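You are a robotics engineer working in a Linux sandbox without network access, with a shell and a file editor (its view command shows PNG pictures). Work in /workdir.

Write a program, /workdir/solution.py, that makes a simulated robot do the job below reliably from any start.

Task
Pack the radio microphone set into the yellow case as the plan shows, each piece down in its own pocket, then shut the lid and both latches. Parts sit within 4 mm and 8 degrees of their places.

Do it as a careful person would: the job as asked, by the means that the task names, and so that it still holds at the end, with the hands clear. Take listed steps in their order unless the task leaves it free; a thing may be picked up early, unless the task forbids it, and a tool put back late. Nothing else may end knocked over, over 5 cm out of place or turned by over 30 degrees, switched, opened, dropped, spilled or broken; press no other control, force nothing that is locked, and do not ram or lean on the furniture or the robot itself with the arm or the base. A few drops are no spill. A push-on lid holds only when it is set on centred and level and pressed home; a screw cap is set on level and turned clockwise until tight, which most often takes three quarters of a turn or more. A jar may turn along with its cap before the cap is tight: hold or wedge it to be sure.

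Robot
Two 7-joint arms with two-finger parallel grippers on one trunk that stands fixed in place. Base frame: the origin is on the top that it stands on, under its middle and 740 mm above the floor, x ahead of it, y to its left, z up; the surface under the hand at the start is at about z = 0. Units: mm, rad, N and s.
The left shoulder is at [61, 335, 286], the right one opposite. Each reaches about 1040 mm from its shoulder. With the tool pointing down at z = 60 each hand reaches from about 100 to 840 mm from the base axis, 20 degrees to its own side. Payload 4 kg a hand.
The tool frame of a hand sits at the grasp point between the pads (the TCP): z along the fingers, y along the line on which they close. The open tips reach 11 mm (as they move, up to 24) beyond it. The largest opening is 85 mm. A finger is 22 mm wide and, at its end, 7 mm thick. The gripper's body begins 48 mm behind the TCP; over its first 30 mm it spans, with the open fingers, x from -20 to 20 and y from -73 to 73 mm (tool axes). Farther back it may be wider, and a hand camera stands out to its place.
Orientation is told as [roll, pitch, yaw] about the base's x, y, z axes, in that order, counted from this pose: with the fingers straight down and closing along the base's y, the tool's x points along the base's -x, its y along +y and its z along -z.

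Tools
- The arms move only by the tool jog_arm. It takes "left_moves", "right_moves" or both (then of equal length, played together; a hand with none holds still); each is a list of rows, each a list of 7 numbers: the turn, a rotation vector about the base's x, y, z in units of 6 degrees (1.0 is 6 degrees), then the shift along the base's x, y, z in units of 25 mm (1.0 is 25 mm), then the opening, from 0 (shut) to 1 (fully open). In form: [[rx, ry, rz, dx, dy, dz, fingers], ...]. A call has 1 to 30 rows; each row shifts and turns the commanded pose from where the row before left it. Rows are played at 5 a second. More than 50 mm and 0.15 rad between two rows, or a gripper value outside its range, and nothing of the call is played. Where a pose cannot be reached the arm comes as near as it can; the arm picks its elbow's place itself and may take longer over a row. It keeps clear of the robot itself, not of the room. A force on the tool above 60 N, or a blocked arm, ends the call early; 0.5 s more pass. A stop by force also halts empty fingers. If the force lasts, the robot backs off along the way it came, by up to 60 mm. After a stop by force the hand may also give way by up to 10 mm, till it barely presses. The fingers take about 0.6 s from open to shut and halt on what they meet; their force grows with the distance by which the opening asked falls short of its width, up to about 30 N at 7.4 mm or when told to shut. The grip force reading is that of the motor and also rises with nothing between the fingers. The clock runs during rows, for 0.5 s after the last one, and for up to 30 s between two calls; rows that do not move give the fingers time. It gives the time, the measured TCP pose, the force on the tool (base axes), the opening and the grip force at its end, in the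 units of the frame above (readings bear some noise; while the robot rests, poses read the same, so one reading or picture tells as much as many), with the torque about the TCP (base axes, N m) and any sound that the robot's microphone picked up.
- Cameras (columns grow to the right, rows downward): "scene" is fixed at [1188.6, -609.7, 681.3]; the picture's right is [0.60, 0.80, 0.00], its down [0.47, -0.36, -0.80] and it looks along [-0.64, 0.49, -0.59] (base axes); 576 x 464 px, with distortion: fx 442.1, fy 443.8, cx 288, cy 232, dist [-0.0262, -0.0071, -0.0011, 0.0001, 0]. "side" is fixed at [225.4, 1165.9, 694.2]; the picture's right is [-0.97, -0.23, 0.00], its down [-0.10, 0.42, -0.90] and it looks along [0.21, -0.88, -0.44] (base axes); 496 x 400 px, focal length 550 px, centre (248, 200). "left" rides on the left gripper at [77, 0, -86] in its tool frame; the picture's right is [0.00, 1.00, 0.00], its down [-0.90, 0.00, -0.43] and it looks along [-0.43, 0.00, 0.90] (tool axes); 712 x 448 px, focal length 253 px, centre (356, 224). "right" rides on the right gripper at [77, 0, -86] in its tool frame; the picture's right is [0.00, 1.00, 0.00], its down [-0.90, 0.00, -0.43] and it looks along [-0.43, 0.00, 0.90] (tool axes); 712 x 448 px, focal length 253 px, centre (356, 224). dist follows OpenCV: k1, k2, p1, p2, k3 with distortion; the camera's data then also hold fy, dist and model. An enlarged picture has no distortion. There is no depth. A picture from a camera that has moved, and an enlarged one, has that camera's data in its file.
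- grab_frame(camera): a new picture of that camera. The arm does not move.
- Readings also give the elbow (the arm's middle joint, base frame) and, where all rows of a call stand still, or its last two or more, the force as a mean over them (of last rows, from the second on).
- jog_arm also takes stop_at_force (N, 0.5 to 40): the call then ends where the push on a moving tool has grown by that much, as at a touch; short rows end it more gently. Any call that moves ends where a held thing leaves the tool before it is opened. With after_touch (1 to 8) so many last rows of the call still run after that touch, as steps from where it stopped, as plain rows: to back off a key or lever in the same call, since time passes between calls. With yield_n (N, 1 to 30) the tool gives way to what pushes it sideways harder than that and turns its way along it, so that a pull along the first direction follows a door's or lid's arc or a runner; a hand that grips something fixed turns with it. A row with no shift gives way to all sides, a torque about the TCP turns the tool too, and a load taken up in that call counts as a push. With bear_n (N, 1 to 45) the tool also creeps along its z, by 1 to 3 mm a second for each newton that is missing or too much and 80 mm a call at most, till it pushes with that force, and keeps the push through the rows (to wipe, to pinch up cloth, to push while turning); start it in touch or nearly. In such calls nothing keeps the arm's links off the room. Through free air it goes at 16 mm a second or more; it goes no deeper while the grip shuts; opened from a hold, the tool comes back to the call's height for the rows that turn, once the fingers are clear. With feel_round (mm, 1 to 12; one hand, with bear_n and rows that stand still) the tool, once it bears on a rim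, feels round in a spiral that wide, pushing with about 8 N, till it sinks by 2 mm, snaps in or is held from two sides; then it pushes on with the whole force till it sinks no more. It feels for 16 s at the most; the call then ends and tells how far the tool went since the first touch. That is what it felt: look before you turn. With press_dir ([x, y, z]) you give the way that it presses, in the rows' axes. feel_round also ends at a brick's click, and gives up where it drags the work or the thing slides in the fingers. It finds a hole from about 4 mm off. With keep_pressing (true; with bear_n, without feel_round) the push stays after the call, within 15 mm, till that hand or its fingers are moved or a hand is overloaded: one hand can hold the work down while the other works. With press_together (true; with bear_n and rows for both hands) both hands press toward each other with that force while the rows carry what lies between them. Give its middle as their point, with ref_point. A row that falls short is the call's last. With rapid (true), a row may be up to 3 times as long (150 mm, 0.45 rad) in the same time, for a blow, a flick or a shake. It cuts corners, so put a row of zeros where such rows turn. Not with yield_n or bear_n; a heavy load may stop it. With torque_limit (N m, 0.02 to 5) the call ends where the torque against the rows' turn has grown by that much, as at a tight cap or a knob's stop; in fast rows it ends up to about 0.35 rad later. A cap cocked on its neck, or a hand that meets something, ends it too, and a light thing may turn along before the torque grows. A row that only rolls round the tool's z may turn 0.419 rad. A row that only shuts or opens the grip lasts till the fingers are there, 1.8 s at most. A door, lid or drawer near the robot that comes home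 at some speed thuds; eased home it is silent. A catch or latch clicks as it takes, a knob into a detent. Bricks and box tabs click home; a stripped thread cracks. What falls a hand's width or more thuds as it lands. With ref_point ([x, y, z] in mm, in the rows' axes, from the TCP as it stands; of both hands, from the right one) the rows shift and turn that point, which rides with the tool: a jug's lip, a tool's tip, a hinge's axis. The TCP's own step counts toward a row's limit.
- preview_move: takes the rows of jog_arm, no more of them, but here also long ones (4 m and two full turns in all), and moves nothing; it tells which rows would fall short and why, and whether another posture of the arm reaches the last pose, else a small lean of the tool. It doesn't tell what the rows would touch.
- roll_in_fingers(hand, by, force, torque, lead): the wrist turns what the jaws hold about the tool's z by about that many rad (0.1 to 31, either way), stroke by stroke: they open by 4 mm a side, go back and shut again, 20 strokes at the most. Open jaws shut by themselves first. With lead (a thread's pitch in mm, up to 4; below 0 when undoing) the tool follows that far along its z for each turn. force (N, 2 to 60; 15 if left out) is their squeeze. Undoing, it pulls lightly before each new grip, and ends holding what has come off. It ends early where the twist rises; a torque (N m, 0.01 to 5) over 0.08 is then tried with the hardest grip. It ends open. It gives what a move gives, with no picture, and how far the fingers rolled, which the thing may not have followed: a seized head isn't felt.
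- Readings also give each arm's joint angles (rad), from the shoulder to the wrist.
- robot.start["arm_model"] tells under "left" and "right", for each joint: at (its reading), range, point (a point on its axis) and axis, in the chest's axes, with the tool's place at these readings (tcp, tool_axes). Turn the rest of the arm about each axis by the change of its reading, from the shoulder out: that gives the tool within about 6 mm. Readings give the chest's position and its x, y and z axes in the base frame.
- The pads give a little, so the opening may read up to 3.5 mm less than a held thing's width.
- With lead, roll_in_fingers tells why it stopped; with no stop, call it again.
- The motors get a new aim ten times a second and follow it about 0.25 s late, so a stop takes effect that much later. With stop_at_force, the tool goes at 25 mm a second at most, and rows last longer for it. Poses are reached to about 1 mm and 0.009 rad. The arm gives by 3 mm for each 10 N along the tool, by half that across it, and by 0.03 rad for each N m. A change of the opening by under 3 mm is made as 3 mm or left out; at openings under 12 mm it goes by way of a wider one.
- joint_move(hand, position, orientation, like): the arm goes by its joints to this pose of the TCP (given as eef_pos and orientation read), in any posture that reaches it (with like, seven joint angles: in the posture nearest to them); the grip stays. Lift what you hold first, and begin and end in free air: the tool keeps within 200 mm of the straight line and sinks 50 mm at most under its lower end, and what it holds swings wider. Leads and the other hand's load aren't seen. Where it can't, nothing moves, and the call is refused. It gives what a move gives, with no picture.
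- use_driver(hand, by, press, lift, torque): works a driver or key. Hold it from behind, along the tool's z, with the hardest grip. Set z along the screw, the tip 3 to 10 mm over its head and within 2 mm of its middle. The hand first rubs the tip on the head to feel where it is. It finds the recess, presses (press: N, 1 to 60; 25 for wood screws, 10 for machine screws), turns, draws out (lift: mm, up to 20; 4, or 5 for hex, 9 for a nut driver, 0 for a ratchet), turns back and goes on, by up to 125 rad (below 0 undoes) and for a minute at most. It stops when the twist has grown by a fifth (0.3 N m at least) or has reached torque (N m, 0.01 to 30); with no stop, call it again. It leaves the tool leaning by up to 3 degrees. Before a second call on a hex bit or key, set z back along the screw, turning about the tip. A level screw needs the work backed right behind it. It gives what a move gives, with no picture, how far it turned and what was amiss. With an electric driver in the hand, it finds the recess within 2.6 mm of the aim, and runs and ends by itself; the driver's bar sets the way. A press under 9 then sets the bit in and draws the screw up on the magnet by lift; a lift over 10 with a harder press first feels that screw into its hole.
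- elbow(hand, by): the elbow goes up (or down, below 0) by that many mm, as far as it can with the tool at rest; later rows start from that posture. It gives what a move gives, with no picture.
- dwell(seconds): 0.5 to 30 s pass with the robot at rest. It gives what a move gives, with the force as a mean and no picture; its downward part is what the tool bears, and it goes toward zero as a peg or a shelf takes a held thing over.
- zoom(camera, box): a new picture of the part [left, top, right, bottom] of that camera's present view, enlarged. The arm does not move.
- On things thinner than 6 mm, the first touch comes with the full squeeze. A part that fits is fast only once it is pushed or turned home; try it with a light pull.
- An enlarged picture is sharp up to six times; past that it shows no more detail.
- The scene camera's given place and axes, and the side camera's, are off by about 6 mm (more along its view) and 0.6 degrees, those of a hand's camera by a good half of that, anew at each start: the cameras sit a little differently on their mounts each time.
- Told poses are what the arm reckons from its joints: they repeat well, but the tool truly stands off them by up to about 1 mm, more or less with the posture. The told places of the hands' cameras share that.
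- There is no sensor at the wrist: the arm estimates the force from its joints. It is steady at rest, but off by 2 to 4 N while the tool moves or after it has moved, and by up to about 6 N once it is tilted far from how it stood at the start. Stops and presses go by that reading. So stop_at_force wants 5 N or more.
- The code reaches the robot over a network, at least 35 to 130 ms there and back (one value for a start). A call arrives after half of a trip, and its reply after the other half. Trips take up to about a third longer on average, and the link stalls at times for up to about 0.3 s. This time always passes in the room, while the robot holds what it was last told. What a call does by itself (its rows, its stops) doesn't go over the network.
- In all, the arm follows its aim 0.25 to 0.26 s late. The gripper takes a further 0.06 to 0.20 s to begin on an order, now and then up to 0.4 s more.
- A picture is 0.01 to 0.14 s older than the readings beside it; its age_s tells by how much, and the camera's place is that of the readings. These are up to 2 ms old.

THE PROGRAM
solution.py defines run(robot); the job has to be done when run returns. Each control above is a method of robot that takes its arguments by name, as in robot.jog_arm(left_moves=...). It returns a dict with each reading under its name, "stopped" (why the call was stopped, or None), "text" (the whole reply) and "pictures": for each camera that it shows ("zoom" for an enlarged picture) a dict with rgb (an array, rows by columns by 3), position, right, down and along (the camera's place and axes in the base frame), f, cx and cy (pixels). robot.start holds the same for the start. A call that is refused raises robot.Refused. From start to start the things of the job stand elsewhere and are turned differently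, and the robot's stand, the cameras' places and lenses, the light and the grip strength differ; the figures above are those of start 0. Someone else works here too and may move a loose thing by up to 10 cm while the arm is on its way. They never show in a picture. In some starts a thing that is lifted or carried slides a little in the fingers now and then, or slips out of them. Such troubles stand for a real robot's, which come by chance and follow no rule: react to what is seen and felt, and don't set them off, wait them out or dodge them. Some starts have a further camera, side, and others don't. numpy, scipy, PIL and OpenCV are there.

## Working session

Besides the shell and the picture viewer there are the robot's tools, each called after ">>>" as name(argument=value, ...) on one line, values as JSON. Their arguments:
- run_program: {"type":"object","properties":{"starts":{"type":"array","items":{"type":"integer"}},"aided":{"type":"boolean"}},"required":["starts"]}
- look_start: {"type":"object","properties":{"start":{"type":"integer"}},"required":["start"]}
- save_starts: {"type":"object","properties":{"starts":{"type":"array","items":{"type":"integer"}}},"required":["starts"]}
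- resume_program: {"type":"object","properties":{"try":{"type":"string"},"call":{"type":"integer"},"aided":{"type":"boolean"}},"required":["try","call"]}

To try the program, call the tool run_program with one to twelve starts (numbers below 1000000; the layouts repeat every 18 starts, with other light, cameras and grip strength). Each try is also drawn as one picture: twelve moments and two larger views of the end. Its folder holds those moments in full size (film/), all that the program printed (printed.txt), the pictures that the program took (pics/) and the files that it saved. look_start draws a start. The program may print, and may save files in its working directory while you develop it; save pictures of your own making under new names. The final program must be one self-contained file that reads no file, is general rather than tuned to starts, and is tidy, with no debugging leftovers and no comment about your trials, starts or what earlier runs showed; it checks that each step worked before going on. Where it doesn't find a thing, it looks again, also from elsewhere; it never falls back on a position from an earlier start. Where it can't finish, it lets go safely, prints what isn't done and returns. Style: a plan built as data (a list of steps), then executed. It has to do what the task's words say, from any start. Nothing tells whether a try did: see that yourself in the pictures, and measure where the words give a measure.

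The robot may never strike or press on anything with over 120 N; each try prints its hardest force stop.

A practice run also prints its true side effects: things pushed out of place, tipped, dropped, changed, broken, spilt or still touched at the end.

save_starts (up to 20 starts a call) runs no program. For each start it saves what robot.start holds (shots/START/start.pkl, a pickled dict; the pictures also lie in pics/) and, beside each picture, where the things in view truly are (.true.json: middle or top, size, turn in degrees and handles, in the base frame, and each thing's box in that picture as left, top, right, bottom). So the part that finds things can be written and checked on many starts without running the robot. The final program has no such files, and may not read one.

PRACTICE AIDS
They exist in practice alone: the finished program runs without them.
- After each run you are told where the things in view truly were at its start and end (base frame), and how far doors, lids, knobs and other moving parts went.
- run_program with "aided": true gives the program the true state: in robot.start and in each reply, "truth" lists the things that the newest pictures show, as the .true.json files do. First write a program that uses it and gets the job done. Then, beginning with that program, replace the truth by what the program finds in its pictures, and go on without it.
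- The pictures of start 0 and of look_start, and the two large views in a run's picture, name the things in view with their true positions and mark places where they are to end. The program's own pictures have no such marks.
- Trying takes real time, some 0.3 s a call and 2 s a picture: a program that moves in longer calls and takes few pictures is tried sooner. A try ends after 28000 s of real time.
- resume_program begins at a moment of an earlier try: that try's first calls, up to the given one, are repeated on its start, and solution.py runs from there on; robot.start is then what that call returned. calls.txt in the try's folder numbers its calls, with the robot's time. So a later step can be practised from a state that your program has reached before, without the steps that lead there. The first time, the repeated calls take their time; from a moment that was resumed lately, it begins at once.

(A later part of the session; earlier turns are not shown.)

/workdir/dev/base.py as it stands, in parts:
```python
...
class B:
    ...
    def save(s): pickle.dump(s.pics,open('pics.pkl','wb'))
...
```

```bash
cd /workdir && python - <<'E'
from PIL import Image, ImageDraw
rows={169:['876_right','880_right','884_zoom'],172:['615_right','620_right','624_zoom'],178:['751_left','755_left','759_zoom']}
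W,H=712,448
im=Image.new('RGB',(W*3,H*3))
for i,(s,ns) in enumerate(rows.items()):
    for j,n in enumerate(ns):
        p=Image.open(f'runs/039_start{s}/pics/{n}.png').convert('RGB'); p.thumbnail((W,H)); ImageDraw.Draw(p).text((5,5),f'{s} {n}',fill=(255,0,0)); im.paste(p,(j*W,i*H))
im.save('/tmp/final_check.png')
E
```

```text
(no output)
```

View /tmp/final_check.png

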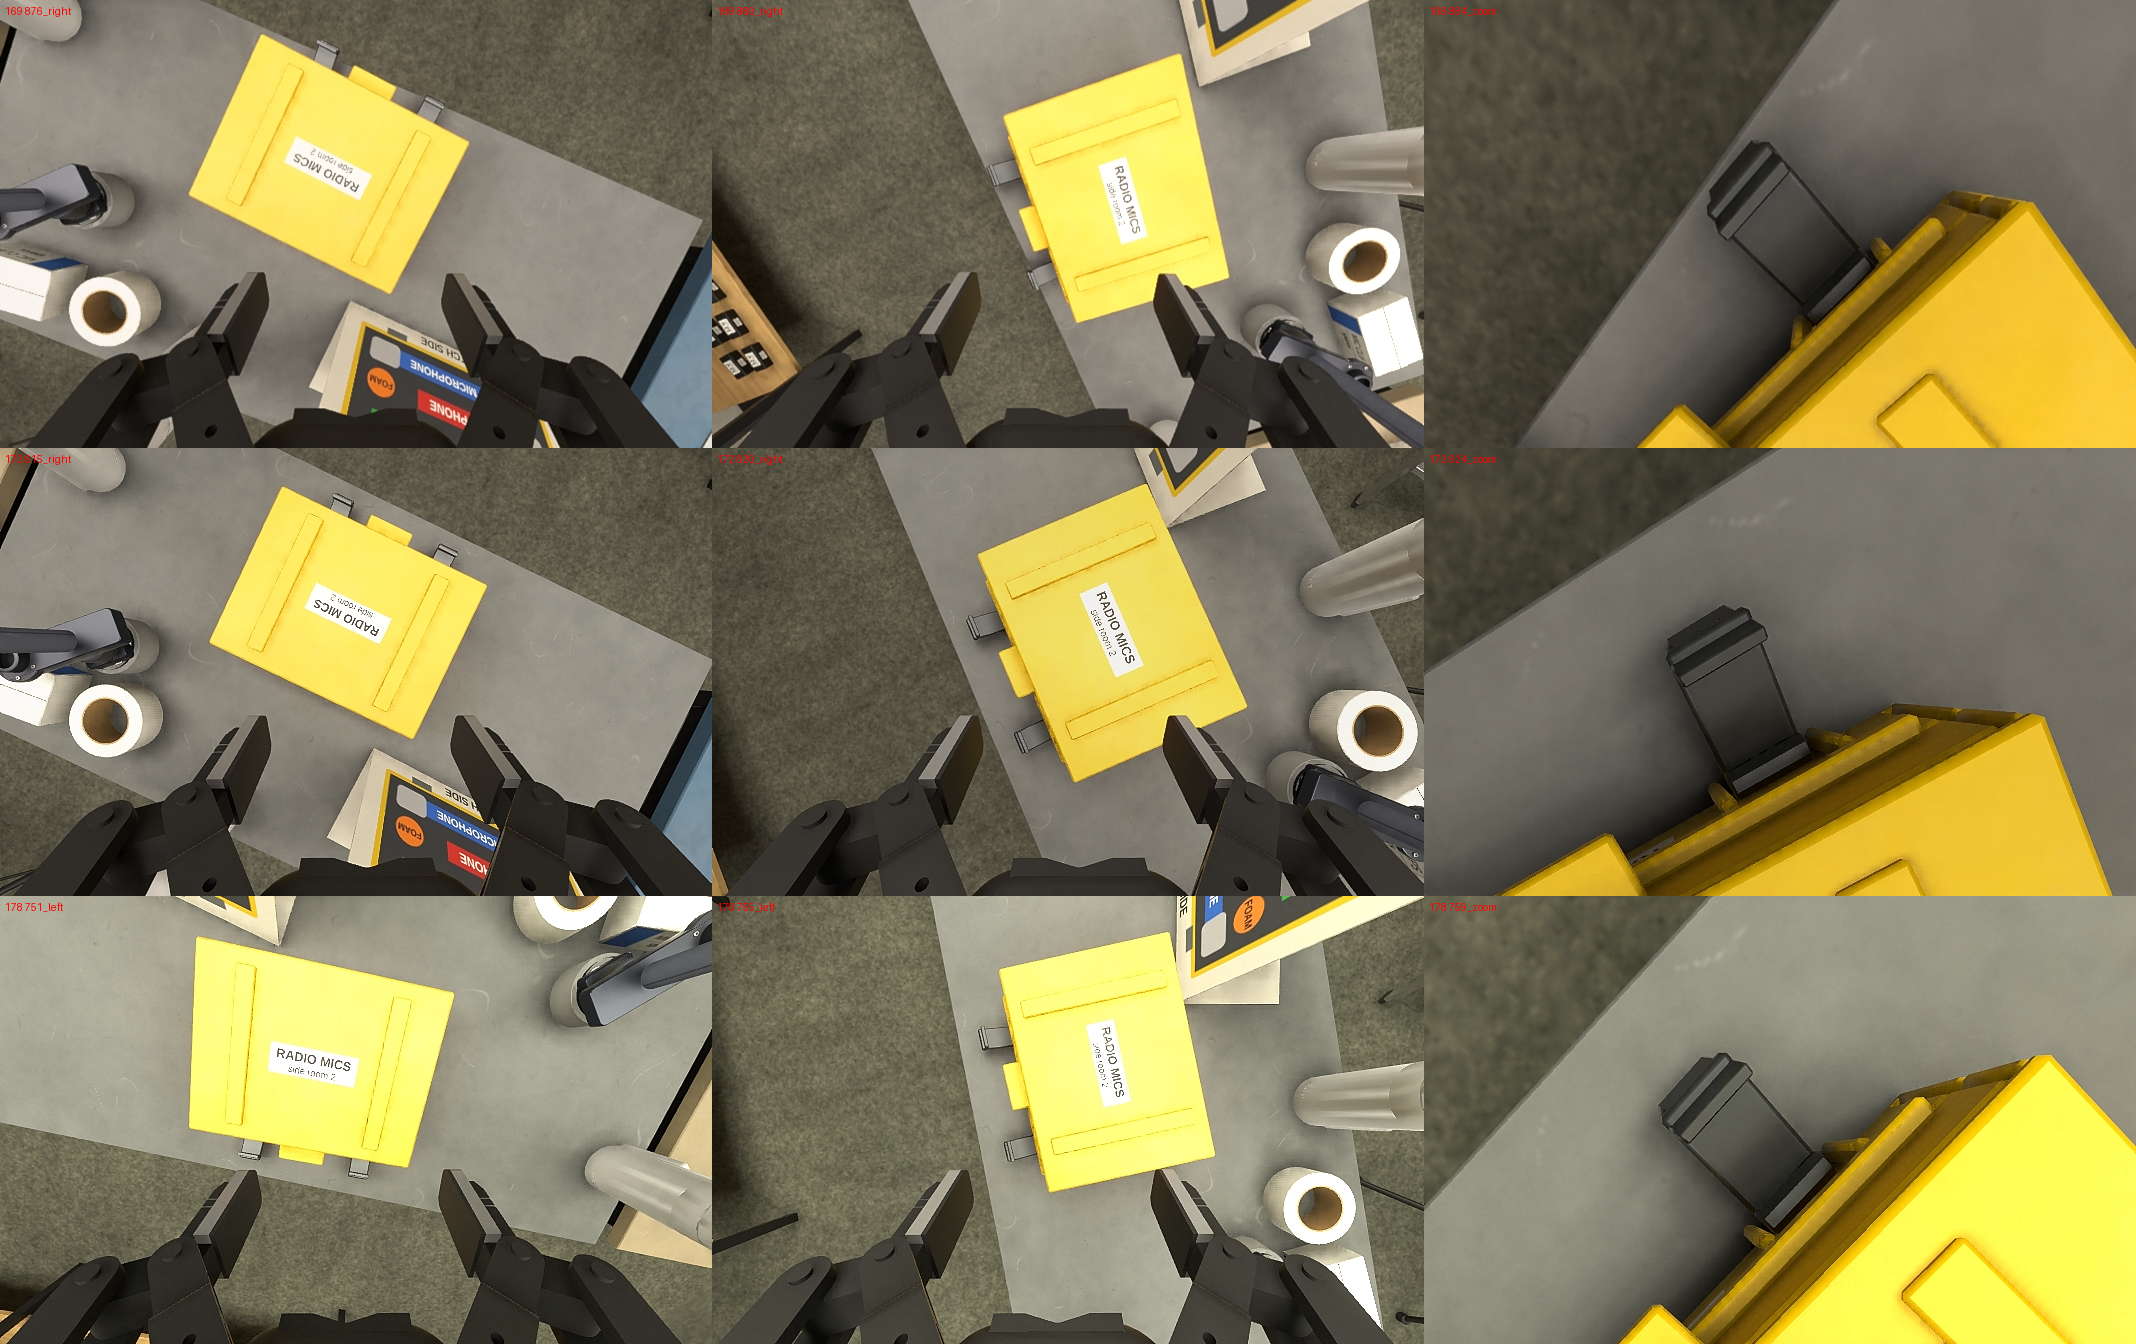

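```bash
cd /workdir && python - <<'E'
from PIL import Image, ImageDraw
rows={169:['835_right','844_right','856_right'],172:['582_right','592_right','596_right'],178:['715_right','724_right','728_right']}
W,H=712,448
im=Image.new('RGB',(W*3,H*3))
for i,(s,ns) in enumerate(rows.items()):
    for j,n in enumerate(ns):
        p=Image.open(f'runs/039_start{s}/pics/{n}.png').convert('RGB'); p.thumbnail((W,H)); ImageDraw.Draw(p).text((5,5),f'{s} {n}',fill=(255,0,0)); im.paste(p,(j*W,i*H))
im.save('/tmp/final_check2.png')
E
```

```text
(no output)
```

View /tmp/final_check2.png

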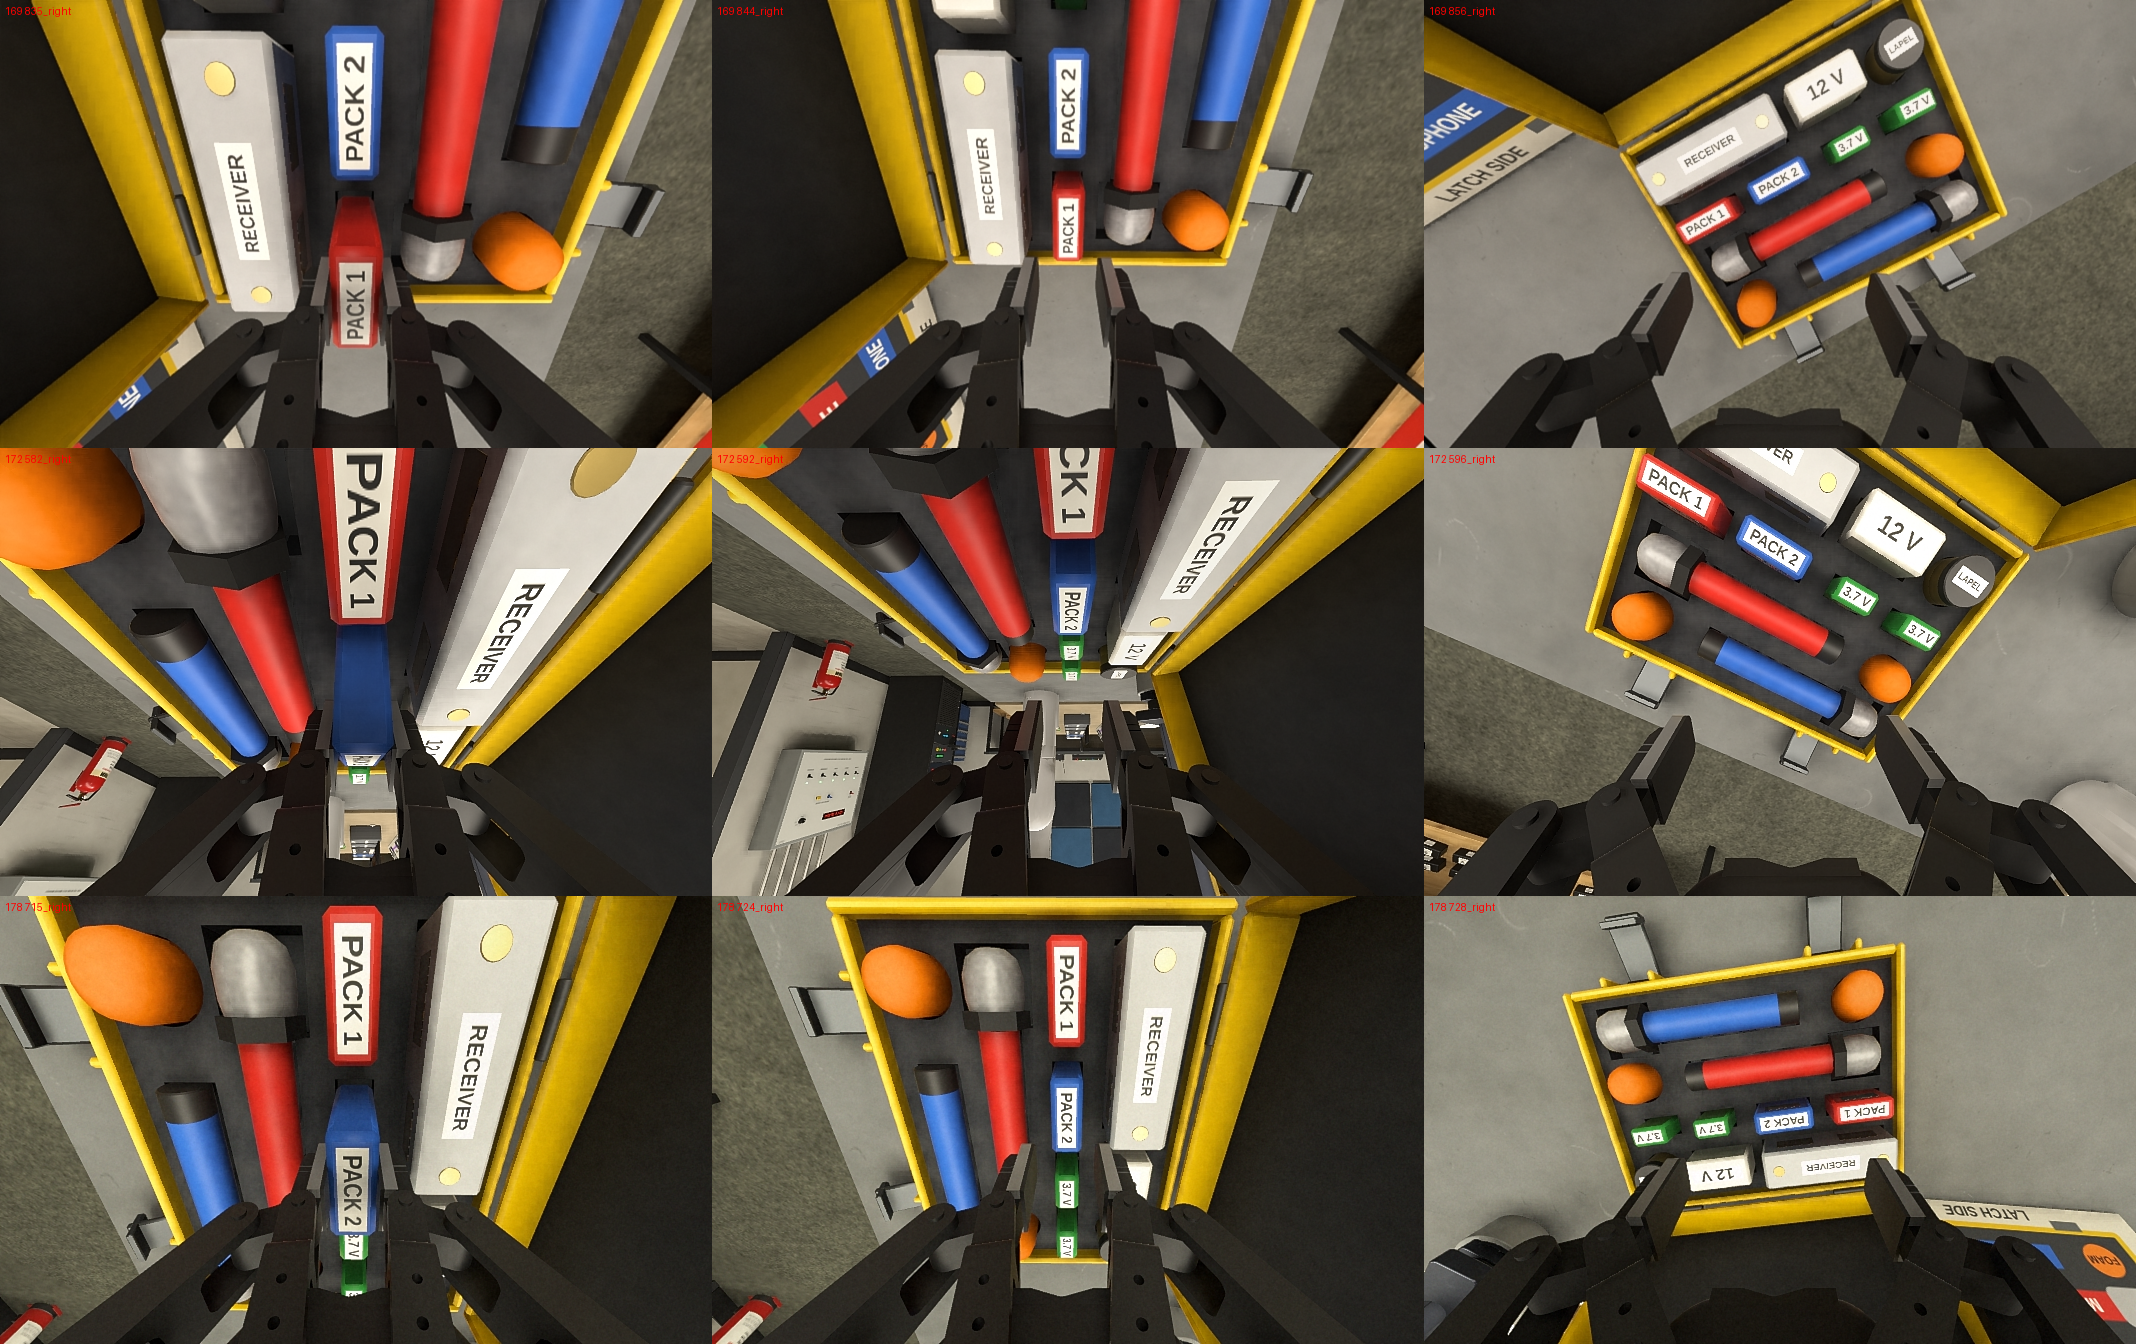

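```bash
cd /workdir && python - <<'E'
from PIL import Image, ImageDraw
import glob,os
fs=sorted(glob.glob('runs/039_start178/pics/*.png'),key=lambda f:int(os.path.basename(f).split('_')[0]))
fs=[f for f in fs if 560<int(os.path.basename(f).split('_')[0])<715]
print(len(fs))
W,H=534,336
n=len(fs); c=4
im=Image.new('RGB',(W*c,H*((n+c-1)//c)))
for k,f in enumerate(fs):
    p=Image.open(f).convert('RGB'); p.thumbnail((W,H)); ImageDraw.Draw(p).text((5,5),os.path.basename(f),fill=(255,0,0)); im.paste(p,(k%c*W,k//c*H))
im.save('/tmp/final_check3.png')
E
ls runs/039_start178/film; grep -n "def sits" -A28 solution.py
```

```text
17
00_0s.png
01_42s.png
02_93s.png
03_150s.png
04_216s.png
05_335s.png
06_514s.png
07_705s.png
08_935s.png
09_1096s.png
10_1285s.png
11_1472s.png
2105:    def sits(self, hand, picture, piece):
2106-        """Whether the picture shows a piece down in its pocket."""
2107-        place = self.scene.case.frame @ piece.seat
2108-        found = settle([picture], piece.kind, place, self.blockers(hand, piece), (1.5, 1.5, 3, 0.03, 0.03, 0.03))
2109-        return found.score > SURE and is_seated(found.frame, place)
2110-
2111-    def pat(self, hand, piece):
2112-        """Whether the shut fingers feel the top of the packed piece under them as low as it should be."""
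2113-        above, top = hand.aim, piece.seat.origin[2] + (MIC_RADIUS if piece.kind.form == "mic" else piece.kind.size[2] / 2)
2114-        low = shifted(above, UP * (top - hand.tool(oblong(0, 0, tip_reach(0), 22, 14))[:, 2].min()))
2115-        hand.fingers(0)
2116-        short = hand.feel(low)
2117-        hand.back_off(above)
2118-        return short < HOME + 1
2119-
2120-    def set_down(self, hand, target):
2121-        """Sets the piece that a hand holds on the table; how it stands there is then seen anew."""
2122-        piece = hand.load
2123-        self.travel(hand, over(self.placing(hand, target), piece.kind, target))
2124-        self.watch_load(hand)
2125-        put = self.placing(hand, target)
2126-        hand.go(over(put, piece.kind, target), stride=25)
2127-        if hand.feel(shifted(put, -3 * UP)) > 22:
2128-            hand.back_off(over(put, piece.kind, target))
2129-            self.watch_load(hand)
2130-            self.spots = [spot for spot in self.spots if np.linalg.norm(spot[:2] - target.frame.origin[:2]) > 30] or self.spots
2131-            raise Setback(f"something is in the way of the {piece.kind.name}")
2132-        piece.frame = target.frame
2133-        self.let_go(hand)
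```

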